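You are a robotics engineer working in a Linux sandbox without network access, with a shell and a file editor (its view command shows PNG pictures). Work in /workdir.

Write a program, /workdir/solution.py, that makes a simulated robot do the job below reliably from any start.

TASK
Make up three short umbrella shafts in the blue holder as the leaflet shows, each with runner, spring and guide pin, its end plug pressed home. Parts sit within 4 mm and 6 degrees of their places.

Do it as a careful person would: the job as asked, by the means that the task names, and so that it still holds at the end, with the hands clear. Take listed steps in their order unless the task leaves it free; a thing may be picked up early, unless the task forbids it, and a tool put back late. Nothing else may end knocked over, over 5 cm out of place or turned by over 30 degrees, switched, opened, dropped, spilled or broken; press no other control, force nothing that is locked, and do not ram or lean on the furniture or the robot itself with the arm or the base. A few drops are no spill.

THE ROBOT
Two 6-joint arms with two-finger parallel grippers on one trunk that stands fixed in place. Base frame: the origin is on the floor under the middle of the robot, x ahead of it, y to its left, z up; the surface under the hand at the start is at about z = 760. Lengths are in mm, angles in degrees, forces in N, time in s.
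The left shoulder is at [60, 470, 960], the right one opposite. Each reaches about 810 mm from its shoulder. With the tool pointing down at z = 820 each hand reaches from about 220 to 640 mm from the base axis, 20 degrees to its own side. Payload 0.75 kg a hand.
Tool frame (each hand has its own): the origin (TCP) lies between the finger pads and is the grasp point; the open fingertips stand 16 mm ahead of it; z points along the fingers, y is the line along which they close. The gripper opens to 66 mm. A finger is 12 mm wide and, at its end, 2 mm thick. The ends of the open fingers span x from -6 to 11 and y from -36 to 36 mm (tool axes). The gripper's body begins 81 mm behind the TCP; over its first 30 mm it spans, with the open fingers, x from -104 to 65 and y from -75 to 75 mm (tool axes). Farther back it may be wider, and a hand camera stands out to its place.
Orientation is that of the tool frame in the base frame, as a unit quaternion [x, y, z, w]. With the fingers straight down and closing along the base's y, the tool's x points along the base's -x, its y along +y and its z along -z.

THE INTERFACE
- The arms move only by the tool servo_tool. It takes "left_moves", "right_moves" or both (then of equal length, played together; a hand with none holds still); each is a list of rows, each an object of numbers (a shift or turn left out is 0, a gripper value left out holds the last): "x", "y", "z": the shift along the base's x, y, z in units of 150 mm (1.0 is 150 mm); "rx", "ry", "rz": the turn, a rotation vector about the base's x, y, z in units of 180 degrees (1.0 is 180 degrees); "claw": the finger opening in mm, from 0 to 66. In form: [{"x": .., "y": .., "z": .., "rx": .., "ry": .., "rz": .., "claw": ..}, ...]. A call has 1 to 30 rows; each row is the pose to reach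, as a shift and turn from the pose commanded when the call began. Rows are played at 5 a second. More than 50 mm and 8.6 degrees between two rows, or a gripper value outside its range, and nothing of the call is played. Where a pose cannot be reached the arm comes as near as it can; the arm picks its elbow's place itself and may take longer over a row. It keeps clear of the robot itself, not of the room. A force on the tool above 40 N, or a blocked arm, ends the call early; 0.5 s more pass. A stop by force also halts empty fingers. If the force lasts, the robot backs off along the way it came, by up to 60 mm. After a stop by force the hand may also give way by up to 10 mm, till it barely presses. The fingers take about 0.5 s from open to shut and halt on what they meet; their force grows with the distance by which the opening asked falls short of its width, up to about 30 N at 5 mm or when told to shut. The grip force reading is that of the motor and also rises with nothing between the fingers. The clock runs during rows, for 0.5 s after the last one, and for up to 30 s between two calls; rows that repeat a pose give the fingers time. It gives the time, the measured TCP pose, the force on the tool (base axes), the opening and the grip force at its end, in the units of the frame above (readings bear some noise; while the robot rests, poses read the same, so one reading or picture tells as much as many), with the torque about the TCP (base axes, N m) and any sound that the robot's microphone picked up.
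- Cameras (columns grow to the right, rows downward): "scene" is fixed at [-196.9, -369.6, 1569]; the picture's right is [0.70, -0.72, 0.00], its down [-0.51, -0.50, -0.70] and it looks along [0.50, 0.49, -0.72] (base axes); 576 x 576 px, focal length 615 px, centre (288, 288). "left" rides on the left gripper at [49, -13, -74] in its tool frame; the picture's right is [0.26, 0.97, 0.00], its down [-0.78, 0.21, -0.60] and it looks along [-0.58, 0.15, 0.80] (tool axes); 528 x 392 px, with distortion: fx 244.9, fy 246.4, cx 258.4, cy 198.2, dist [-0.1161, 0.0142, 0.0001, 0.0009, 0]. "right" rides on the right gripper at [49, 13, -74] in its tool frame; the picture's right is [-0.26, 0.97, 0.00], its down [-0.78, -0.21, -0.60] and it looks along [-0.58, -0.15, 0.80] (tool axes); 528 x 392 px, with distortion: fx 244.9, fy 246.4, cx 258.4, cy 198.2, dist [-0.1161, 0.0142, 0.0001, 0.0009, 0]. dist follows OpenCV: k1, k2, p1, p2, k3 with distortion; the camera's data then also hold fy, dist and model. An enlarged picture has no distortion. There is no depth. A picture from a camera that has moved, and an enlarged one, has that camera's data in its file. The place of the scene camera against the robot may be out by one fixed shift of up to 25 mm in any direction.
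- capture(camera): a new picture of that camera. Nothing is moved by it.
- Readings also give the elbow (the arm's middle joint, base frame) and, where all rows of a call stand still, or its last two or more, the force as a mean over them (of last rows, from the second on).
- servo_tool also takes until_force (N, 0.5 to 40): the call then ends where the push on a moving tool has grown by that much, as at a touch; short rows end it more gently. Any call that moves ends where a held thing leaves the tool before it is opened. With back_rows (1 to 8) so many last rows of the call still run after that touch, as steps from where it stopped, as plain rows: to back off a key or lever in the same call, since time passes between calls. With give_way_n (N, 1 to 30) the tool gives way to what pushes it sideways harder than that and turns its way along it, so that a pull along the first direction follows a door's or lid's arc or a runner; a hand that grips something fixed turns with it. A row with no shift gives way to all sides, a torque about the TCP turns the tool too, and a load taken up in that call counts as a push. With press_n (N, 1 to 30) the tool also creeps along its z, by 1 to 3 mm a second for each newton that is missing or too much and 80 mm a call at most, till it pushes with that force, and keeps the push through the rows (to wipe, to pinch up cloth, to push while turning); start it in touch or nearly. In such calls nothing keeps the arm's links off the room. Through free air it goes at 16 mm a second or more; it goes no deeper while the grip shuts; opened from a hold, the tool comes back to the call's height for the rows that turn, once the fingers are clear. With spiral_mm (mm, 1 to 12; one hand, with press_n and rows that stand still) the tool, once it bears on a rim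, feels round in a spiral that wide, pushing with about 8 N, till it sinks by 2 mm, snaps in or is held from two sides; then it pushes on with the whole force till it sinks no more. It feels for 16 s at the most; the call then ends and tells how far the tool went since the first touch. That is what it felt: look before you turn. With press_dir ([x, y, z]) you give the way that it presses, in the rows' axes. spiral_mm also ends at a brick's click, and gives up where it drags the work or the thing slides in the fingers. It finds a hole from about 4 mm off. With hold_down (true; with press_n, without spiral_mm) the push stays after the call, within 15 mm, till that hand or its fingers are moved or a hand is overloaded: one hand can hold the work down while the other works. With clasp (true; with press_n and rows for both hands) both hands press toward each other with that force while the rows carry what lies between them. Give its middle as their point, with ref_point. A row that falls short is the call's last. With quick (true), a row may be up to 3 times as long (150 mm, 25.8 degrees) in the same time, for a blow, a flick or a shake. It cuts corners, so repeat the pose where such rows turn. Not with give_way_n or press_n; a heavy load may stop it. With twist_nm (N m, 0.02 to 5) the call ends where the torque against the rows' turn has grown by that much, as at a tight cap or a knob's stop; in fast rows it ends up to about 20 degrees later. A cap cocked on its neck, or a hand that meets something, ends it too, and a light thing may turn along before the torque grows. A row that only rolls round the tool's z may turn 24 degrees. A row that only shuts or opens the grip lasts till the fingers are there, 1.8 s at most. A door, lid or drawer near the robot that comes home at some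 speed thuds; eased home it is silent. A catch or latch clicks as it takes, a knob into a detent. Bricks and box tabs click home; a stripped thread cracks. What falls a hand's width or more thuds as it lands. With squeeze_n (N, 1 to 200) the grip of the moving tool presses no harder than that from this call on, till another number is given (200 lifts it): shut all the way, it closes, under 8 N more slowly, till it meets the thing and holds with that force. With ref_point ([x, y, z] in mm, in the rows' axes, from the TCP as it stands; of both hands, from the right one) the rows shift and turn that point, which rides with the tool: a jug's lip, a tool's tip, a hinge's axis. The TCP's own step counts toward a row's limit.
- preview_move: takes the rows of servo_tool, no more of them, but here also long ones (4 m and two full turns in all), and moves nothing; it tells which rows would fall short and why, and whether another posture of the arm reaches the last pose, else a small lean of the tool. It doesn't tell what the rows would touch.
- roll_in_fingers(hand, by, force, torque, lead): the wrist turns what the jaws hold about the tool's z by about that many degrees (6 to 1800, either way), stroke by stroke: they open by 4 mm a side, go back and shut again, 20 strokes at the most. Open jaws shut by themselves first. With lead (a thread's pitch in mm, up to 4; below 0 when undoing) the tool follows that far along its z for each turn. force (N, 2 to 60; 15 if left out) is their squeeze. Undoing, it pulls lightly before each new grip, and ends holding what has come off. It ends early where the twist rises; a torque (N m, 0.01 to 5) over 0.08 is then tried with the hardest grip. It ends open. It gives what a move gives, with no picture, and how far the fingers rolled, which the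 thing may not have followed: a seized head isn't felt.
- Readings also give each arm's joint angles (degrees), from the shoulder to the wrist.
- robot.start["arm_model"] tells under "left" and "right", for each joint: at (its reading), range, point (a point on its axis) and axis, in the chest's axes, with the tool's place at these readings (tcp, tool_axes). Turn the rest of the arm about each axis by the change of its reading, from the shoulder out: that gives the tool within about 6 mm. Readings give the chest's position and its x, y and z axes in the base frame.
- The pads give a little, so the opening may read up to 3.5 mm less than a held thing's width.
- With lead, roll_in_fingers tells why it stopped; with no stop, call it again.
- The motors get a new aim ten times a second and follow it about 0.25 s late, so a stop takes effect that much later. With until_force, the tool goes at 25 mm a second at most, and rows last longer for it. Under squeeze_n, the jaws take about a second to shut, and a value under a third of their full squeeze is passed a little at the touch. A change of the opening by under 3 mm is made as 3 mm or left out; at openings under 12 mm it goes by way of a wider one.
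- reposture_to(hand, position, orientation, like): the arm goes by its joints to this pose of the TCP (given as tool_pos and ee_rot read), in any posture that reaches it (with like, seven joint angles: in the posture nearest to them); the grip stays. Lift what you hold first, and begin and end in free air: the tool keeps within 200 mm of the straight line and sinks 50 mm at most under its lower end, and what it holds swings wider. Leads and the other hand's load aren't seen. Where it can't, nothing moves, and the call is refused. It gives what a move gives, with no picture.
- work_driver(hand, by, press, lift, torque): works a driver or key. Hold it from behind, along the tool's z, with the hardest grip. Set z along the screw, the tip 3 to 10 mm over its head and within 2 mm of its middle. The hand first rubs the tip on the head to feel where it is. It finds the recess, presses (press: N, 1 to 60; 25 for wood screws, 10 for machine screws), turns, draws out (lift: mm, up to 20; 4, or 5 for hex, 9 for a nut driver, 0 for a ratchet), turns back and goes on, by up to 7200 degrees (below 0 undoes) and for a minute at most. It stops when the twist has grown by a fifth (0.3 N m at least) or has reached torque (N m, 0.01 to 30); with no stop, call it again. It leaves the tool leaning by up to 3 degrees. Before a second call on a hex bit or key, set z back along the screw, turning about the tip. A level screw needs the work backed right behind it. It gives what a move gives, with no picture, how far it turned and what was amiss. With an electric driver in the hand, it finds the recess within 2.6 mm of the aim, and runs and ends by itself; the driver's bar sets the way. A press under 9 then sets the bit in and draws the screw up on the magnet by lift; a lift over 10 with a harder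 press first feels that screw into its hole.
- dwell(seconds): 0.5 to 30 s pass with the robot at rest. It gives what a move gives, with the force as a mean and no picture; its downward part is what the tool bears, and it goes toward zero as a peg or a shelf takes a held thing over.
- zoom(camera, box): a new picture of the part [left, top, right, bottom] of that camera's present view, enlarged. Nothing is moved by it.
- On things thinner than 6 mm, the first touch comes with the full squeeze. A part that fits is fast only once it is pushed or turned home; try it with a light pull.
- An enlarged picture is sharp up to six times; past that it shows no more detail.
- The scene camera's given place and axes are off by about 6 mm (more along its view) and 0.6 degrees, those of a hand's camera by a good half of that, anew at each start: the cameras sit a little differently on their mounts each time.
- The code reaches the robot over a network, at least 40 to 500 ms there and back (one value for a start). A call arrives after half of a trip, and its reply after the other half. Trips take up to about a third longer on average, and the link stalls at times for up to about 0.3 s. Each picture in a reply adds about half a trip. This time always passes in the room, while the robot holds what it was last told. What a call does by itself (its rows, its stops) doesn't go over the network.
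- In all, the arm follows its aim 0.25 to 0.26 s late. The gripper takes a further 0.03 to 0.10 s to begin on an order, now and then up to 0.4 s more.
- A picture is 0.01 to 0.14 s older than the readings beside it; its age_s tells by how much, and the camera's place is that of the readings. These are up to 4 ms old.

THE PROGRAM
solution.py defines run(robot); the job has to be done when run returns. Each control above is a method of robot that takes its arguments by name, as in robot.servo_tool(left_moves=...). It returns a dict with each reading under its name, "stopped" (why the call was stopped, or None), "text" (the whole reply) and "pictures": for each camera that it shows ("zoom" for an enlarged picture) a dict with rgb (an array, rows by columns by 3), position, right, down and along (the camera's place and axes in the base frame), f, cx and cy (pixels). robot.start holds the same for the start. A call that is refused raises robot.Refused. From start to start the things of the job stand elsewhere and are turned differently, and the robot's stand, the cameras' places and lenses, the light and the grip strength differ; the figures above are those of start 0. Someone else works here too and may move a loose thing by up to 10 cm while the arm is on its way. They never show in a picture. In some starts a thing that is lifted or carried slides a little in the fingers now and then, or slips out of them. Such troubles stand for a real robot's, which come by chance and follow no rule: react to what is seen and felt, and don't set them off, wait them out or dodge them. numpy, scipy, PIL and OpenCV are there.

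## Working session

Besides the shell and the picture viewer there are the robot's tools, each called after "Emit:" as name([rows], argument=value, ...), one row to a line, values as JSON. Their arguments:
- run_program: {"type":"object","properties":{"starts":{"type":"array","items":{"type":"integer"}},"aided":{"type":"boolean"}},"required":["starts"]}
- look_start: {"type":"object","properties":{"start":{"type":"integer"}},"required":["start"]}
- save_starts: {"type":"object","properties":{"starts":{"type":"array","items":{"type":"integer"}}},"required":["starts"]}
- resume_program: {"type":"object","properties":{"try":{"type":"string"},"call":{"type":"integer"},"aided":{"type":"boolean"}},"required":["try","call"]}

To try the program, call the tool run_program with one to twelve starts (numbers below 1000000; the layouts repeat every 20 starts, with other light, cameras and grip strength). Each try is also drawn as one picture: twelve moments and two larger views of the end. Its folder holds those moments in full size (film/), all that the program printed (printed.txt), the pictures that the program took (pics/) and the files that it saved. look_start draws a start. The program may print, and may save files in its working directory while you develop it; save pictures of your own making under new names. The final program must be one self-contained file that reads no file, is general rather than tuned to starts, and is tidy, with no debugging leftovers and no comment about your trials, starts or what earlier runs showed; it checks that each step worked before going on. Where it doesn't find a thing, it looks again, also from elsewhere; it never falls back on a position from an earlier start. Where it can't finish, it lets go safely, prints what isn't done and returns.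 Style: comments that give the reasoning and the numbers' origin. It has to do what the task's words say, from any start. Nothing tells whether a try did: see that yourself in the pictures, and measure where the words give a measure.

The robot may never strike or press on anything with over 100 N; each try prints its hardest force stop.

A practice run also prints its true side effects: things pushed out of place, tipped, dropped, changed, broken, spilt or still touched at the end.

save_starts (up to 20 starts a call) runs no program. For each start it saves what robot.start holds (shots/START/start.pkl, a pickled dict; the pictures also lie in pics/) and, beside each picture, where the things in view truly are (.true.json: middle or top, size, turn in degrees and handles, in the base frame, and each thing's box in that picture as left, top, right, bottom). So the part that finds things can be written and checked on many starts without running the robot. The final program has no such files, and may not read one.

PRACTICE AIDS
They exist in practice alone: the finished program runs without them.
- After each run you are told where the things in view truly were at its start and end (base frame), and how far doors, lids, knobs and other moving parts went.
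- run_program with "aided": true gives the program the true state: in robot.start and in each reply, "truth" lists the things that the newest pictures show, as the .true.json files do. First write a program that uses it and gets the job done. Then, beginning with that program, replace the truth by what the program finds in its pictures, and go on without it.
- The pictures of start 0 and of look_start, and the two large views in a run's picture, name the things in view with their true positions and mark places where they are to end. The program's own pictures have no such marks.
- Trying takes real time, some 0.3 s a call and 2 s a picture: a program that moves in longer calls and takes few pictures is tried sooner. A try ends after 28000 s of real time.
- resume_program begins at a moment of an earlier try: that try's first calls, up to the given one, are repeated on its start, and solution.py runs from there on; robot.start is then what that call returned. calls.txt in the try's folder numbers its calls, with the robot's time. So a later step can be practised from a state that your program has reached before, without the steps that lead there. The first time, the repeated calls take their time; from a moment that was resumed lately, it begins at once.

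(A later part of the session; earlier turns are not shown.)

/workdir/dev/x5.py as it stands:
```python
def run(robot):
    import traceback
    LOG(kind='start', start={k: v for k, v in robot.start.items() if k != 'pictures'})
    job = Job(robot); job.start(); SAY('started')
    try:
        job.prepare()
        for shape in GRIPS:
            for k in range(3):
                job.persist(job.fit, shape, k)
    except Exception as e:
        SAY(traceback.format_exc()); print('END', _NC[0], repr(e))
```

```bash
cd /workdir/dev && wc -l src/* x5.py && cat src/00_head.py src/10_geom.py src/15_solid.py src/20_arm.py
```

```text
   30 src/00_head.py
   91 src/10_geom.py
   84 src/15_solid.py
  247 src/20_arm.py
   85 src/30_view.py
   73 src/32_shapes.py
   33 src/33_parts.py
  120 src/35_fit.py
  218 src/40_plan.py
   80 src/45_calib.py
  157 src/50_chart.py
  135 src/55_grasp.py
  228 src/60_handle.py
  213 src/70_job.py
   11 x5.py
 1805 total
"""Makes up three short umbrella shafts in the blue holder, in the leaflet's order."""
import collections
import contextlib
import functools
import itertools

import cv2
import numpy as np
from scipy.linalg import block_diag
from scipy.optimize import least_squares
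from scipy.spatial import ConvexHull
from scipy.spatial.transform import Rotation

DEG = np.pi / 180
UP = np.array([0.0, 0.0, 1.0])
RNG = np.random.default_rng(0)


class Trouble(Exception):
    """A step did not work; the caller may look again and retry."""


class NoWay(Trouble):
    """No move was found, and none was made."""


class Missing(Trouble):
    """A part was looked for everywhere in vain."""


# ---------------------------------------------------------------- geometry
# Poses are 4x4 matrices. Most helpers take stacks of them, so that thousands
# of candidate poses can be weighed at once.

def norm(v):
    return np.linalg.norm(v, axis=-1)


def unit(v):
    return v / np.maximum(norm(v), 1e-9)[..., None]


def vec(x, y, z):
    return np.stack(np.broadcast_arrays(x, y, z), -1).astype(float)


def turn(axis, angle):
    """Rotation about coordinate axis 0, 1 or 2."""
    R = np.zeros(np.shape(angle) + (3, 3))
    i, j = (axis + 1) % 3, (axis + 2) % 3
    R[..., axis, axis] = 1
    R[..., i, i] = R[..., j, j] = np.cos(angle)
    R[..., j, i] = np.sin(angle)
    R[..., i, j] = -np.sin(angle)
    return R


def rot(v):
    return Rotation.from_rotvec(v).as_matrix()


def rotvec(R):
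    return Rotation.from_matrix(R).as_rotvec()


def pose(R, p):
    T = np.zeros(np.broadcast_shapes(np.shape(R)[:-2], np.shape(p)[:-1]) + (4, 4))
    T[..., :3, :3], T[..., :3, 3], T[..., 3, 3] = R, p, 1
    return T


def shifted(T, d):
    return pose(T[..., :3, :3], T[..., :3, 3] + d)


def inv(T):
    R = np.swapaxes(T[..., :3, :3], -1, -2)
    return pose(R, -(R @ T[..., :3, 3:])[..., 0])


def apply(T, X):
    """Points X (n, 3) of the frame T, in its parent frame."""
    return np.asarray(X, float) @ np.swapaxes(T[..., :3, :3], -1, -2) + T[..., None, :3, 3]


def nudged(T, x):
    """T shifted by x[:3] and turned about its own origin by x[3:]."""
    return pose(rot(x[..., 3:]) @ T[..., :3, :3], T[..., :3, 3] + x[..., :3])


def gap(A, B):
    """The x for which nudged(B, x) is A."""
    return np.concatenate([A[..., :3, 3] - B[..., :3, 3],
                           rotvec(A[..., :3, :3] @ np.swapaxes(B[..., :3, :3], -1, -2))], -1)


def swing(a, b):
    """Rotation vector of the shortest turn from direction a to direction b."""
    c = np.cross(a, b)
    return unit(c) * np.arctan2(norm(c), np.sum(a * b, -1))[..., None]


def facing(heading, dip, spin=0.0):
    """Axes whose z has this compass heading and dips so far below the horizon.
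    With no spin, x (a hand's camera side) is the underside."""
    return turn(2, heading) @ turn(1, np.pi / 2 + dip) @ turn(2, spin)


def ramp(x, zero, one):
    return np.clip((x - zero) / (one - zero), 0, 1)


def circle(radius, count):
    a = (np.arange(count) + 0.5) * 2 * np.pi / count
    return radius * vec(np.cos(a), np.sin(a), 0)


def grid(*axes):
    return [a.ravel() for a in np.meshgrid(*axes, indexing="ij")]


# ------------------------------------------------------------------ solids

class Solid:
    """A convex body: to keep clear of, to hide things from a camera, and to be seen in outline."""

    def __init__(self, points):
        self.hull = ConvexHull(points)
        self.corners = self.hull.points[self.hull.vertices]
        self.faces = np.unique(self.hull.equations.round(4), axis=0).astype(np.float32)
        self.middle = (self.corners.min(0) + self.corners.max(0)) / 2
        self.radius = norm(self.corners - self.middle).max()

    def heights(self, X):
        """How far points are outside each face."""
        return X.astype(np.float32) @ self.faces[:, :3].T + self.faces[:, 3]

    def crossed(self, X, eye):
        """Which lines from X to the eye pass through the body."""
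        X, eye = np.broadcast_arrays(X, eye)
        near = norm(np.cross(self.middle - X, unit(eye - X))) < self.radius
        a, b = self.heights(X[near]), self.heights(eye[near])
        t = a / np.where(a == b, 1e-9, a - b)
        near[near] = (np.where(a > 0, t, 0).max(1) < np.where(b > 0, t, 1).min(1)) & ~np.any((a > 0) & (b > 0), 1)
        return near

    def outline(self, eye, spacing):
        """Points on the outline that this eye sees, their tangents and their outward directions."""
        front = self.hull.equations @ np.r_[eye, 1] > 0
        face, k = np.nonzero(front[:, None] & ~front[self.hull.neighbors])
        a, b = (self.hull.points[self.hull.simplices[face, (k + i) % 3]] for i in (1, 2))
        reached = np.cumsum(norm(b - a))
        s = np.arange(spacing / 2, reached.max(initial=0), spacing)
        edge = np.searchsorted(reached, s)
        tangent = unit(b - a)[edge]
        X = b[edge] - tangent * (reached[edge] - s)[:, None]
        outward = unit(np.cross(tangent, eye - X))
        return X, tangent, outward * np.sign(np.sum(outward * (X - self.middle), 1))[:, None]

    @functools.cache
    def skin(self, spacing):
        """Points all over the surface."""
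        points = [self.corners]
        for triangle in self.hull.points[self.hull.simplices]:
            n = int(1.5 * norm(triangle - np.roll(triangle, 1, 0)).max() / spacing) + 1
            i, j = np.triu_indices(n + 1)
            points.append(vec(i, j - i, n - j) @ triangle / n)
        points = np.concatenate(points)
        return points[np.unique(np.floor(points / spacing), axis=0, return_index=True)[1]]


def box(x, y, z):
    return Solid(vec(*grid(x, y, z)))


def prism(x, y, z):
    """An outline in x and z, drawn out along y."""
    return Solid(np.vstack([vec(x, side, z) for side in y]))


def lathe(*profile, sides=24):
    """A solid round the z axis through these (radius, z)."""
    return Solid(np.vstack([circle(r, sides) + z * UP for r, z in profile]))


# The hand in the tool frame, and the forearm from the wrist's centre, as the
# other hand's camera shows them. A finger's y counts outward from its pad.
FINGER = np.vstack([vec(*grid([-1.8, 8.7], [0, 2], [16.5])), vec(*grid([-28, 28], [0, 23], [-44])),
                    vec(*grid([-30, 30], [0, 23], [-52])), vec(*grid([-22, 22], [2, 23], [-74]))])
PALM = [box([-26, 26], [-76, 76], [-102, -70]),                           # the fingers' rail
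        prism([20, 55, 67, 52, 20], [-25, 25], [-76, -67, -82, -93, -90]),    # the camera
        prism([-20, -93, -110, -70, -20], [-27, 27], [-115, -93, -124, -142, -138]),    # the bracket opposite
        lathe((44, -102), (44, -225), sides=8)]     # the wrist
FOREARM_BODY = box([-32, 32], [-36, 36], [-320, 25])


@functools.cache
def fingers(opening):
    return [Solid((FINGER + [0, opening / 2, 0]) * [1, s, 1]) for s in (-1, 1)]


def behind_fingers(X, eye, opening):
    return np.any([finger.crossed(X, eye) for finger in fingers(round(opening))], 0)


# -------------------------------------------------------------------- arms
# Joints: waist, shoulder, elbow, forearm roll, wrist pitch, hand spin. Lengths
# and the upper arm's crank are those of robot.start["arm_model"].
UPPER_ARM, FOREARM, HAND, CRANK = 305.85, 300.0, 199.7, 11.227 * DEG
# Inside the true ranges, and away from a straight elbow (11 degrees) and a
# straight wrist (0), near which servo_tool cannot follow rows accurately.
JOINT_LOW = np.array([-120, -60, 44, -150, 22, -168]) * DEG
JOINT_HIGH = np.array([120, 64, 150, 150, 120, 168]) * DEG
JOINT_LEVER = np.array([600, 600, 450, 150, 200, 70])   # mm of hand travel per radian
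SHAKE = np.radians([0.12, 0.12, 0.18, 0.2, 0.15, 0.22])    # scatter of a repeated move


def weight_torques(q):
    """Rough torque (N m) that the arm's own weight puts on each joint."""
    fore, roll, pitch = q[..., 1] + q[..., 2], q[..., 3], q[..., 4]
    s, c = np.sin(fore), np.cos(fore)
    elbow = 3.7 * s + 0.7 * (c * np.cos(roll) * np.sin(pitch) + s * np.cos(pitch))
    return np.stack([0 * s, 5.85 * np.sin(q[..., 1] + CRANK) + elbow, elbow,
                     -0.7 * s * np.sin(roll) * np.sin(pitch),
                     0.7 * (s * np.cos(roll) * np.cos(pitch) + c * np.sin(pitch)), 0 * s], -1)


class Chain:
    """Kinematics of one arm, from joint readings, with the errors of a real one."""
    # Expected size of each error: shoulder's place, lean of the stand, joint
    # zeros, bending per N m, link lengths, camera's seat on the hand.
    SPREAD = np.r_[[60, 60, 6], [0.1 * DEG] * 2, np.array([3, 0.7, 0.7, 3, 3, 3]) * DEG,
                   np.array([1e-3, 0.05, 0.1, 0.4, 0.4, 1e-3]) * DEG, [0.7] * 2,
                   [3] * 3, [0.4 * DEG] * 3]

    def __init__(self, shoulder, errors=np.zeros(len(SPREAD))):
        self.errors = errors
        self.base = pose(rot(np.r_[errors[3:5], 0]), shoulder + errors[:3])
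        self.zero, self.bend = errors[5:11], errors[11:17]
        self.upper, self.fore = UPPER_ARM + errors[17], FOREARM + errors[18]
        self.seat = errors[19:]

    def links(self, q):
        """Poses of the forearm (at the wrist's centre) and of the tool."""
        q = q + self.zero + self.bend * weight_torques(q)
        waist = self.base[:3, :3] @ turn(2, q[..., 0])
        elbow = self.base[:3, 3] + (waist @ turn(1, q[..., 1] + CRANK))[..., 2] * self.upper
        fore = waist @ turn(1, q[..., 1] + q[..., 2]) @ turn(2, q[..., 3])
        wrist = elbow + fore[..., 2] * self.fore
        R = fore @ turn(1, q[..., 4]) @ turn(2, q[..., 5])
        return pose(fore, wrist), pose(R, wrist + R[..., 2] * HAND)

    def tool(self, q):
        return self.links(q)[1]

    def joints(self, T):
        """Readings at which the tool is at T, elbow up and wrist bent forward."""
        T = inv(self.base) @ T
        w = T[..., :3, 3] - T[..., :3, 2] * HAND
        d, u, f = norm(w), self.upper, self.fore
        waist, slope = np.arctan2(w[..., 1], w[..., 0]), np.arccos(w[..., 2] / d)
        shoulder = slope - np.arccos(np.clip((u * u + d * d - f * f) / (2 * u * d), -1, 1)) - CRANK
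        fore = slope + np.arccos(np.clip((f * f + d * d - u * u) / (2 * f * d), -1, 1))
        M = np.swapaxes(turn(2, waist) @ turn(1, fore), -1, -2) @ T[..., :3, :3]
        q = np.stack([waist, shoulder, fore - shoulder, np.arctan2(M[..., 1, 2], M[..., 0, 2]),
                      np.arccos(np.clip(M[..., 2, 2], -1, 1)),
                      np.arctan2(M[..., 2, 1], -M[..., 2, 0])], -1) - self.zero
        return q - self.bend * weight_torques(q - self.bend * weight_torques(q))


def joint_room(q):
    """How far (radians) the nearest joint is from its limit; below 0 is out of reach."""
    return np.minimum(q - JOINT_LOW, JOINT_HIGH - q).min(-1)


class Arm:
    """One arm: its readings, its calibration and moves that allow for its friction.

    A joint stays put until its command has crossed a dead band, and then trails it
    by half that band plus its sag. A Kalman filter learns this lag from every move.
    Any move also shakes all joints by about 1 mm at the hand, so the command of a
    joint that is to stay put is kept in the middle of its band.
    """
    # The lag's terms: the commanded pose's unknown offset (shift, turn), then for each joint its
    # sag per N m, its half band, the band's growth per N m, and a rest that varies with posture.
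    LAG = np.r_[np.zeros(6), np.radians([[0, -0.14, -0.14, -0.5, -0.5, 0], [0.17, 0.28, 0.2, 0.2, 0.15, 0.2],
                                         [0, 0.07, 0.07, 0.2, 0.2, 0], [0] * 6]).ravel()]
    LAG_SPREAD = np.r_[[4] * 3, [0.6 * DEG] * 3,
                       np.radians([[0, 0.02, 0.03, 0.2, 0.2, 0], [0.04, 0.12, 0.1, 0.03, 0.04, 0.03],
                                   [0, 0.02, 0.02, 0.08, 0.08, 0], [0.05] * 6]).ravel()]

    def __init__(self, robot, side):
        self.robot, self.side, self.other = robot, side, None
        self.sign = 1 if side == "right" else -1    # the left arm's axial joints count the other way
        start = robot.start
        shoulder = np.array([60.0, -470 * self.sign, 960])
        self.nominal = Chain(shoulder)
        self.read(start)
        self.mount = inv(self.nominal.tool(self.q)) @ camera_pose(start["pictures"][side])
        self.lens = start["pictures"][side]
        # Until the holder is seen, the bench frame is put in the middle of both arms' reach.
        self.shoulder = shoulder - [430, 0, 760]
        self.chain = Chain(self.shoulder)
        self.sightings = []
        self.lag, self.lag_cover = self.LAG.copy(), np.diag(self.LAG_SPREAD ** 2)
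        self.lose_command()
        self.claw = 66.0
        self.held = self.hold = self.pinch = None    # the part in the fingers, its pose in the tool frame, its width

    def read(self, reply):
        """Joint angles come rounded to 0.1 degree (1 mm at the hand); the tool's pose refines them."""
        a = np.radians(reply[self.side + "_joint angles"])
        q = np.delete(a, 2) * [self.sign, 1, 1, self.sign, 1, self.sign]
        T = pose(Rotation.from_quat(reply[self.side + "_ee_rot"]).as_matrix(), reply[self.side + "_tool_pos"])
        here = self.nominal.tool(q)
        noise = np.r_[[0.05] * 3, [0.035 * DEG] * 3]
        J = (gap(self.nominal.tool(q + 1e-5 * np.eye(6)), here) / 1e-5 / noise).T
        self.q = q + np.linalg.solve(J.T @ J + np.eye(6) / (0.03 * DEG) ** 2, J.T @ (gap(T, here) / noise))
        self.opening = reply[self.side + "_opening"]
        self.force = np.array(reply[self.side + "_force"])

    @property
    def T(self):
        return self.chain.tool(self.q)

    @property
    def camera(self):
        """The camera's pose in the tool frame."""
        return nudged(self.mount, self.chain.seat)

    def calibrate(self):
        """Fits the chain's errors to all sightings of the holder."""
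        q, seen, weight = (np.array(a) for a in zip(*self.sightings))

        def misfit(x):
            chain = Chain(self.shoulder, x * Chain.SPREAD)
            off = gap(chain.tool(q) @ nudged(self.mount, chain.seat) @ seen, np.eye(4))
            return np.r_[(weight @ off[..., None]).ravel(), x]

        best = least_squares(misfit, self.chain.errors / Chain.SPREAD, loss="soft_l1", f_scale=3)
        self.chain = Chain(self.shoulder, best.x * Chain.SPREAD)
        self.knowledge = best.jac.T @ best.jac
        return norm(best.fun[:6 * len(q)].reshape(-1, 6))

    def lose_command(self):
        """At the start and after a stop, the commanded pose is only known to lie near the read one."""
        self.lag[:6] = self.lag_cover[:6] = self.lag_cover[:, :6] = 0
        self.lag_cover[:6, :6] = np.diag(self.LAG_SPREAD[:6] ** 2)
        self.aim = self.q + self.lag_terms(self.q, np.zeros(6)) @ self.lag

    def lag_terms(self, q, way):
        T, load = self.nominal.tool(q), weight_torques(q)
        per_nudge = np.linalg.inv(gap(self.nominal.tool(q + 1e-5 * np.eye(6)), T).T / 1e-5)
        return np.c_[per_nudge[:, :3], per_nudge[:, 3:] @ T[:3, :3],
                     np.diag(load), np.diag(way), np.diag(way * np.abs(load)), np.eye(6)]

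    def yielding(self, q, force):
        """How far beyond q the joints must be sent for the tool to push with this force."""
        lever = (self.chain.tool(q + 1e-5 * np.eye(6)) - self.chain.tool(q))[:, :3, 3] / 1e-5 / 1000
        return -self.lag[6:12] * (lever @ force)

    def learn_lag(self, start, path, aim, way):
        travel = norm((self.q - start) * JOINT_LEVER)
        self.lag_cover[-6:, -6:] += np.eye(6) * ((0.005 + min(travel / 5000, 0.04)) * DEG) ** 2
        last = np.diff(np.vstack([start, path])[-4:], axis=0)
        brisk = norm(last * JOINT_LEVER).max() > 9    # the arm then comes to rest less predictably
        driven = np.abs(last.sum(0)) > 2 * SHAKE
        H = self.lag_terms(self.q, way)[driven]
        noise = np.diag(SHAKE[driven] * (2 if brisk else 1.2)) ** 2
        gain = self.lag_cover @ H.T @ np.linalg.inv(H @ self.lag_cover @ H.T + noise)
        self.lag += gain @ ((aim - self.q)[driven] - H @ self.lag)
        self.lag_cover -= gain @ H @ self.lag_cover

    def follow(self, path, claw=None, touching=False, **options):
        """Moves through these joint readings, one row each. False if the robot cut it short."""
        self.claw = self.claw if claw is None else float(claw)
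        start = self.q
        ways = np.sign(np.diff(np.vstack([start, path]), axis=0).round(5))
        aims = [self.aim] + [q + self.lag_terms(q, way) @ self.lag for q, way in zip(path, ways)]
        aims += [aims[-1]] * 2 + [path[-1] + self.lag_terms(path[-1], np.zeros(6)) @ self.lag]    # arrive, slacken
        self.aim, poses = aims[-1], self.nominal.tool(np.array(aims))
        for first in range(0, len(poses) - 1, 30):
            steps = gap(poses[first + 1:first + 31], poses[first]) / ([150] * 3 + [np.pi] * 3)
            rows = [dict(zip(("x", "y", "z", "rx", "ry", "rz"), s), claw=self.claw) for s in steps.tolist()]
            reply = self.robot.servo_tool(**{self.side + "_moves": rows}, **options)
            self.read(reply)
            self.other.read(reply)
            LOGMOVE(self, start, path, steps, reply, touching)  # DEV
            if reply["stopped"] or "out of reach" in reply["text"]:
                print('STOP', reply['stopped'], [l for l in reply['text'].splitlines() if 'reach' in l])  # DEV
                self.lose_command()
                return False
        if not touching:
            self.learn_lag(start, path, aims[-2], ways[-1])
        return True

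    def grip(self, opening):
        """Moves only the fingers, which does not shake the arm. They may start 0.5 s late."""
        self.claw = float(opening)
        reply = self.robot.servo_tool(**{self.side + "_moves": [{"claw": self.claw}] * 4})
        self.read(reply)
        LOGMOVE(self, self.q, [self.q], None, reply, True)  # DEV

    def sweep(self, *postures, claw=None):
        """Goes through these postures on straight lines in joint space, easing in and out."""
        path = []
        for a, b in zip((self.q,) + postures, postures):
            for n in itertools.count(2):
                leg = a + (b - a) * (0.5 - 0.5 * np.cos(np.linspace(0, np.pi, n + 1)))[:, None]
                T = self.nominal.tool(leg)
                step = gap(T[1:], T[:-1])
                # A row may be 50 mm and 8.6 degrees; the rest is kept for the dead bands.
                if (norm(step[:, :3]).max() < 32 and norm(step[:, 3:]).max() < 6.3 * DEG
                        and np.abs(np.diff(leg, axis=0)).max() < 9 * DEG):
                    break
            path.extend(leg[1:])
        return self.follow(path, claw)

    def line_to(self, T, step):
        off = gap(T, self.T)
        n = int(max(norm(off[:3]) / step, norm(off[3:]) / (3 * DEG))) + 1
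        return self.chain.joints(nudged(self.T, off * np.linspace(0, 1, n + 1)[1:, None]))

    def glide(self, T, step=5.0, **options):
        """Moves the tool to T on a straight line, so many mm a row."""
        return self.follow(self.line_to(T, step), **options)

    def best_step(self, T, point, tolerance):
        """How far a point of the tool frame is from where T has it, in tolerances (as in
        nudged), and the joint step that mends this best with the least shaking."""
        carried = pose(np.eye(3), point)
        choices = np.array(list(itertools.product((0.0, 1.0), repeat=6)))[1:]
        off = gap(T @ carried, self.T @ carried) / tolerance
        J = (gap(self.chain.tool(self.q + 1e-5 * np.eye(6)) @ carried, self.T @ carried) / tolerance).T / 1e-5
        used, dear = J * choices[:, None], (0.6 / DEG) ** 2    # a degree of any joint weighs 0.6 tolerances
        steps = np.linalg.solve(used.mT @ used + dear * np.eye(6), (off @ used)[..., None])[..., 0]
        cost = np.sum((steps @ J.T - off) ** 2 + dear * steps ** 2 + choices * (0.1 + SHAKE ** 2 * np.sum(J ** 2, 0)), 1)
        return norm(off), steps[cost.argmin()]

    def settle(self, T, point, tolerance, tries=14, **options):
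        """Nudges single joints until that point is within its tolerances; tells whether it is."""
        balked = np.zeros(6)
        for _ in range(tries):
            off, step = self.best_step(T, point, tolerance)
            if off < 1:
                return True
            before = self.q
            self.follow([before + step + np.sign(step) * balked * SHAKE / 2], **options)
            balked = np.where(np.abs(self.q - before) > SHAKE / 3, 0, balked + (step != 0))
        return self.best_step(T, point, tolerance)[0] < 1
```

```bash
cd /workdir/dev && cat src/30_view.py src/32_shapes.py src/33_parts.py src/35_fit.py
```

```text
# ---------------------------------------------------------------- pictures

def camera_pose(picture):
    axes = np.array([picture["right"], picture["down"], picture["along"]]).T
    return pose(Rotation.from_matrix(axes).as_matrix(), picture["position"])


def lens_pixels(lens, X):
    """Where camera-frame points fall in a hand camera's plain (distorted) picture."""
    v = X[..., :2] / np.maximum(X[..., 2:], 1)
    r2 = np.minimum(np.sum(v * v, -1, keepdims=True), 4)
    v = v * (1 + lens["dist"][0] * r2 + lens["dist"][1] * r2 * r2)
    return v * [lens["f"], lens["fy"]] + [lens["cx"], lens["cy"]]


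def sample(image, u):
    flat = u.reshape(-1, u.shape[-2], 2).astype(np.float32)
    parts = [cv2.remap(image, flat[i:i + 30000], None, cv2.INTER_LINEAR, borderMode=cv2.BORDER_REPLICATE)
             for i in range(0, len(flat), 30000)]
    return np.concatenate(parts).reshape(u.shape[:-1] + image.shape[2:])


BLUE, DARK, BLACK, PALE = range(4)


def warmth_of(rgb):
    return (rgb[..., 0] - rgb[..., 2]) / (rgb[..., 0] + rgb[..., 2] + 30)


def colour_classes(rgb):
    """How much (0 to 1) each pixel looks like each class. The bench and the racks
    are warm, the holder is cold, and all parts are neutral; black parts also shine."""
    warmth, light = warmth_of(rgb), rgb.max(-1)
    neutral = ramp(warmth, 0.2, 0.1) * ramp(warmth, -0.3, -0.18)
    return np.stack([ramp(warmth, -0.1, -0.25),
                     ramp(light, 110, 60) * ramp(np.abs(warmth), 0.45, 0.3),
                     np.maximum(neutral, ramp(light, 48, 30)),
                     neutral * ramp(light, 35, 65)], -1).astype(np.float32)


class View:
    """An enlarged (hence undistorted) picture of these points by an arm's camera."""

    def __init__(self, arm, points=None):
        self.arm, self.q, self.opening = arm, arm.q, arm.opening
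        self.place()
        size = np.array(arm.lens["rgb"].shape[1::-1], float)
        u = np.clip([0 * size, size] if points is None else lens_pixels(arm.lens, apply(inv(self.T), points)), 0, size)
        half = size / 2 * np.clip((np.ptp(u, axis=0) / size).max(), 1 / 6, 1)
        middle = np.clip((u.min(0) + u.max(0)) / 2, half, size - half)
        box = np.r_[middle - half, middle + half].round(1).tolist()
        self.load(arm.robot.zoom(camera=arm.side, box=box)["pictures"]["zoom"])
        LOGVIEW(self)  # DEV

    def place(self):
        """Takes the camera's pose from the arm's present calibration."""
        self.tool = self.arm.chain.tool(self.q)
        self.T = self.tool @ self.arm.camera

    def load(self, picture):
        self.picture = picture  # DEV
        self.f, self.centre = picture["f"], np.array([picture["cx"], picture["cy"]]) - 0.5
        self.size = np.array(picture["rgb"].shape[1::-1])
        self.rgb = cv2.GaussianBlur(picture["rgb"].astype(np.float32), (0, 0), 0.8)
        self.tone = 16 * np.sqrt(self.rgb + 8)    # evens out contrast between dark and bright parts
        self.classes = colour_classes(self.rgb)

    def project(self, X):
        v = (X - self.T[:3, 3]) @ self.T[:3, :3]
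        return v[..., :2] / np.maximum(v[..., 2:], 1) * self.f + self.centre

    def scale(self, point):
        """Pixels per mm at this point."""
        return self.f / max((point - self.T[:3, 3]) @ self.T[:3, 2], 1)

    def frames(self, X):
        u = self.project(X)
        return np.all((u > 3) & (u < self.size - 4), -1)

    def shows(self, X):
        """Which points are in the picture and not behind the hand's own fingers."""
        local = (X - self.tool[:3, 3]) @ self.tool[:3, :3]
        return self.frames(X) & ~behind_fingers(local, self.arm.camera[:3, 3], self.opening)


# ------------------------------------------------------------------ shapes
# A shape's edges(eye) gives the edge points that an eye in its frame sees, with
# their tangents, their outward directions and the colour on their inner side.

def ring(centre, radius, colour, spacing=2.0):
    a = np.linspace(0, 2 * np.pi, max(10, int(2 * np.pi * radius / spacing)), endpoint=False)
    out = vec(np.cos(a), np.sin(a), 0)
    return centre + radius * out, np.cross(UP, out), out, np.full(len(a), colour)


def stroke(a, b, outward, colour, spacing=2.0):
    n = max(2, int(norm(b - a) / spacing))
    X = a + (b - a) * (np.arange(n)[:, None] + 0.5) / n
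    return X, np.tile(unit(b - a), (n, 1)), np.tile(outward, (n, 1)), np.full(n, colour)


def through_cylinder(X, eye, radius, low, high):
    """Which sight lines from X to the eye cross a cylinder round the z axis."""
    d = eye - X + 1e-9
    a, b = np.sum(d[..., :2] ** 2, -1), np.sum(X[..., :2] * d[..., :2], -1)
    root = np.sqrt(np.maximum(b * b - a * (np.sum(X[..., :2] ** 2, -1) - radius ** 2), 0))
    z0, z1 = (low - X[..., 2]) / d[..., 2], (high - X[..., 2]) / d[..., 2]
    return (np.maximum(np.maximum((-b - root) / a, np.minimum(z0, z1)), 0)
            < np.minimum(np.minimum((root - b) / a, np.maximum(z0, z1)), 1))


class Shape:
    """A union of convex solids of one colour, known by its outline."""

    def __init__(self, name, colour, solids, spacing=4.0):
        self.name, self.colour, self.solids, self.spacing = name, colour, solids, spacing
        self.skin = np.concatenate([solid.skin(spacing) for solid in solids])
        self.length = self.skin[:, 2].max()
        self.corners = vec(*grid(*zip(self.skin.min(0), self.skin.max(0))))

    def away(self, X):
        return np.min([solid.heights(X).max(-1) for solid in self.solids], 0)

    def edges(self, eye):
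        X, tangent, outward = (np.concatenate(a) for a in zip(*(solid.outline(eye, self.spacing / 4)
                                                                for solid in self.solids)))
        # Only where the shape stands against something else is there contrast to rely on.
        beyond = eye + 3 * (X + 0.6 * outward - eye)
        free = ~np.any([solid.crossed(beyond, eye) for solid in self.solids], 0)
        return X[free], tangent[free], outward[free], np.full(free.sum(), self.colour)


SOCKETS = vec(0, [-70, 0, 70], 0)
PLATE_TOP, SOCKET_TOP = 8.0, 36.0


class Holder(Shape):
    """The blue holder: a bevelled 52 x 210 x 8 plate, four screws and three steel sockets."""
    marks = np.vstack([vec(*grid([-27, 27], np.linspace(-106, 106, 5), [4])), SOCKETS + SOCKET_TOP * UP])

    def edges(self, eye):
        low = [ring(vec(x, y, 8.35), 3.94, DARK) for x in (-18, 18) for y in (-97, 97)]
        for s in (-1, 1):    # the plate's outline is its foot on the near sides, its top on the far ones
            x, z = (25.75, 0.8) if s * eye[0] > 26 else (25.95, 7.2)
            low.append(stroke(vec(s * x, -102, z), vec(s * x, 102, z), vec(s, 0, 0), BLUE, 4))
            y, z = (104.95, 0.8) if s * eye[1] > 105 else (105.1, 7.2)
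            low.append(stroke(vec(-23, s * y, z), vec(23, s * y, z), vec(0, s, 0), BLUE, 3))
        low = [np.concatenate(a) for a in zip(*low)]
        seen = ~np.any([through_cylinder(low[0] - s, eye - s, 15, 0, SOCKET_TOP) for s in SOCKETS], 0)
        rims = [ring(s + 35.62 * UP, 13.91, PALE) for s in SOCKETS]
        bores = [ring(s + 34.22 * UP, 7.17, DARK) for s in SOCKETS]
        return [np.concatenate(a) for a in zip([a[seen] for a in low], *rims, *bores)]


HOLDER = Holder("holder", BLUE, [box([-26, 26], [-105, 105], [0, PLATE_TOP])]
                + [Solid(lathe((14, PLATE_TOP), (14, SOCKET_TOP)).corners + s) for s in SOCKETS])


class Tube(Shape):
    """An eight-sided tube. From above, its dark bore tells it from black things behind it."""

    def edges(self, eye):
        bore = circle(5.41, 8) + self.length * UP
        sides = [stroke(a, b, unit((a + b) * [1, 1, 0]), DARK, 0.5) for a, b in zip(bore, np.roll(bore, 1, 0))]
        from_above = unit(eye - self.length * UP)[2] > 0.15
        return [np.concatenate(a) for a in zip(super().edges(eye), *(sides if from_above else []))]


# The parts, measured in enlarged pictures; z runs from the end that goes down.
SHAFT = Tube("shaft", BLACK, [lathe((5.9, 0), (7.0, 1.5), (7.0, 150), sides=8), lathe((8.5, 33), (10.45, 36), (10.45, 46))])
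RUNNER = Shape("runner", BLACK, [lathe((11, 0), (11, 6), (10.1, 9)), lathe((10.1, 9), (10.1, 20.3)),
                                 lathe((10.1, 20.3), (13.9, 23.7), (13.9, 32))])
SPRING = Shape("spring", BLACK, [lathe((4.3, 0), (4.3, 128))])
COIL_PITCH = 3.45
PIN = Shape("guide pin", PALE, [lathe((1, 0), (2.52, 6), (2.52, 45)), lathe((4.53, 45), (4.53, 52))])
PLUG = Shape("end plug", PALE, [lathe((4.1, 0), (4.78, 1.9), (4.78, 8.7)), lathe((9.05, 8.7), (9.05, 20), (7.25, 22))])

# The leaflet's stand, from its near foot corner: a board leaning back by 30 degrees.
LEAFLET = Shape("leaflet", PALE, [prism([0, 0, 155, 175], [0, 440], [0, 4, 272, 0])], 14)


def rest(rail):
    """A wooden rest for three parts lying along y, with rails at y = +-rail."""
    return Shape("rest", None, [box([-52, 52], [-rail - 12, rail + 12], [0, 4])]
                 + [box([-52, 52], [y - 4, y + 4], [4, 22]) for y in (-rail, rail)])


RACKS = {SHAFT: rest(62), SPRING: rest(45), PIN: Shape("block", None, [box([-65, 65], [-17, 17], [0, 24])])}
PLUG_BLOCK = Shape("block", None, [box([-65, 65], [-17, 17], [0, 16])])


# ------------------------------------------------------------ edge fitting

def coil_picture(view, T):
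    """A picture in which a spring lying roughly as T looks solid: along its axis,
    the difference between the lightest and the darkest of each turn."""
    X = apply(T, vec(0, 0, np.arange(0, SPRING.length, COIL_PITCH)))
    turns = np.diff(view.project(X), axis=0) * view.frames(X)[1:, None]
    half = np.rint(0.65 * turns[norm(turns).argmax()]).astype(int)
    size = np.abs(half).max()
    stroke = cv2.line(np.zeros((2 * size + 1,) * 2, np.uint8), (size - half).tolist(), (size + half).tolist(), 1)
    ripple = cv2.morphologyEx(view.tone, cv2.MORPH_CLOSE, stroke) - cv2.morphologyEx(view.tone, cv2.MORPH_OPEN, stroke)
    return 90 * ripple / (ripple + 40), np.dstack([ramp(ripple.max(-1), 8, 25)] * 4)


def edge_look(inner, outer, colour):
    """How much (0 to 1) two colours look like the inside and the outside of an edge of this class."""
    own_in, own_out = (colour_classes(side)[np.arange(len(colour)), :, colour] for side in (inner, outer))
    # Light off the bench tints the parts' sides, but they stay colder or darker than it is.
    colder = ramp(warmth_of(outer) - warmth_of(inner), 0.04, 0.12) * ramp(warmth_of(inner), 0.24, 0.17)
    darker = ramp(inner.max(-1) / (outer.max(-1) + 1), 0.8, 0.55) * ramp(inner.max(-1), 80, 55)
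    trust = np.array([[0, 0], [0, 1], [0.8, 0.6], [0.8, 0]])[colour]    # in these two signs, for each class
    return np.max([own_in * (1 - 0.5 * own_out), trust[:, :1] * colder, trust[:, 1:] * darker], 0)


def edge_profiles(shape, T, view, reach, others):
    """Looks across each visible edge of a shape at T, `reach` mm to both sides.

    Returns how each edge point would move (in search steps) as T is nudged, how
    much the picture looks like that edge at each step, and a step's length in pixels.
    """
    eye = view.T[:3, 3]
    X, tangent, outward, colour = shape.edges(apply(inv(T), [eye])[0])
    X, tangent, outward = apply(T, X), tangent @ T[:3, :3].T, outward @ T[:3, :3].T
    keep = view.shows(X)
    for other in others:
        if other is not view.arm:
            keep &= ~other.hides(X, eye)
    if keep.sum() < 5:
        return np.zeros((0, 6)), np.zeros((0, 2 * STEPS + 1)), np.zeros(0)
    X, tangent, outward, colour = X[keep], tangent[keep], outward[keep], colour[keep]
    u = view.project(X)
    along = unit(view.project(X + 0.01 * tangent) - u)
    across = along[:, ::-1] * [-1, 1]
    across *= np.sign(np.sum(across * (view.project(X + 0.01 * outward) - u), 1) + 1e-12)[:, None]
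    pull = np.stack([np.sum((view.project(X + 0.01 * e) - u) * across, 1) / 0.01 for e in np.eye(3)], 1)
    step = np.maximum(reach * norm(pull), 3) / STEPS
    line = u[:, None] + np.arange(-STEPS, STEPS + 1)[:, None] * (across * step[:, None])[:, None]
    half = (across * np.maximum(step, 1.1)[:, None])[:, None]
    tone, coils = coil_picture(view, T) if shape is SPRING else (view.tone, None)
    change = sum(sample(tone, line + k * along[:, None] + half)
                 - sample(tone, line + k * along[:, None] - half) for k in (-2, 0, 2)) / 3
    contrast = np.maximum(norm(change) - 4, 0)    # 4 is the cameras' grain
    inner, outer = (sample(view.rgb if coils is None else coils, line + k * half) for k in (-2, 2))
    look = edge_look(inner, outer, colour) if coils is None else inner * (1 - 0.5 * outer)
    score = contrast / (contrast + 14) * (0.15 + 0.85 * cv2.dilate(look, np.ones((1, 5), np.uint8)))
    return np.c_[pull, np.cross(X - T[:3, 3], pull)] / step[:, None], score, step


STEPS = 12


class Fit(collections.namedtuple("Fit", "T info hits shifts")):
    """A pose and its information matrix. For each view: how well each
    visible edge point agrees, and how far off that view has the shape."""

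    @property
    def share(self):
        hits = np.concatenate(self.hits)
        return hits.sum() / max(len(hits), 30)

    @property
    def support(self):
        """Unlike the share, this does not favour a pose that hides its edges."""
        return np.sum(np.concatenate(self.hits) - 0.3)


def fit_shape(shape, T, spread, views, others=(), reaches=(4, 2, 1, 0.6)):
    """Fits a shape's pose to its edges in these views, starting from T.

    `spread` is the expected error of T (mm and radians, as in nudged). As the calibration is
    good to about 0.7 mm, each of several views may have the shape shifted by that much.
    """
    start, size = T, 6 + 3 * len(views)
    spread = np.r_[spread, np.full(size - 6, 0.7 if len(views) > 1 else 1e-3)]
    prior, shifts = np.diag(spread ** -2.0), np.zeros((len(views), 3))
    for reach in reaches:
        profiles = [edge_profiles(shape, shifted(T, d), view, reach, others) for view, d in zip(views, shifts)]
        counts = [len(profile[0]) for profile in profiles]
        if sum(counts) < 12:
            return Fit(start, prior[:6, :6], [np.zeros(1)] * max(len(views), 1), 0 * shifts)
        J, score, step = map(np.concatenate, zip(*profiles))
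        J = np.c_[J, block_diag(*(profile[0][:, :3] for profile in profiles))]
        rows, offset, x = np.arange(len(J)), np.r_[gap(T, start), shifts.ravel()], np.zeros(size)
        if reach > 1.5:
            # Far out, the nearest edge is often a wrong one: try many poses and keep the best.
            cover = np.linalg.inv(prior + J.T @ J / len(J) / (0.4 * STEPS) ** 2)
            for width in (2.0, 1.2, 0.7):
                trials = x + RNG.standard_normal((500, size)) @ np.linalg.cholesky(cover).T * width / 2
                soft = cv2.GaussianBlur(np.pad(score, ((0, 0), (1, 1))), (13, 1), width)
                soft[:, [0, -1]] = 0
                at = np.clip(np.rint(trials @ J.T).astype(int) + STEPS + 1, 0, 2 * STEPS + 2)
                merit = soft[rows, at].mean(1) - 0.002 * np.sum(((offset + trials) / spread) ** 2, 1)
                x = trials[np.argsort(-merit)[:6]].mean(0)
        left, mid, right = score[:, :-2], score[:, 1:-1], score[:, 2:]
        peak = np.where((mid >= left) & (mid > right), mid, 0)
        where = np.arange(1 - STEPS, STEPS) + np.clip(
            0.5 * (left - right) / np.minimum(left - 2 * mid + right, -1e-9), -0.5, 0.5)
        noise = np.maximum(0.6 / step, 0.7)    # in steps
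        for _ in range(6):
            miss = where - (J @ x)[:, None]
            pick = np.argmax(peak / (1 + (miss / (4 * noise[:, None])) ** 2), 1)
            miss, strength = miss[rows, pick], ramp(peak[rows, pick], 0.08, 0.45)
            weight = strength / (1 + (miss / noise) ** 2) / noise ** 2
            # Neighbouring points share their errors, so each counts for a fifth.
            info = J.T @ (J * weight[:, None]) / 5
            x = x + np.linalg.solve(info + prior, J.T @ (weight * miss) / 5 - prior @ (offset + x))
        T, shifts = nudged(T, x[:6]), shifts + x[6:].reshape(-1, 3)
    return Fit(T, (info + prior)[:6, :6], np.split(strength * (np.abs(miss) < 2 * noise), np.cumsum(counts)[:-1]), shifts)
```

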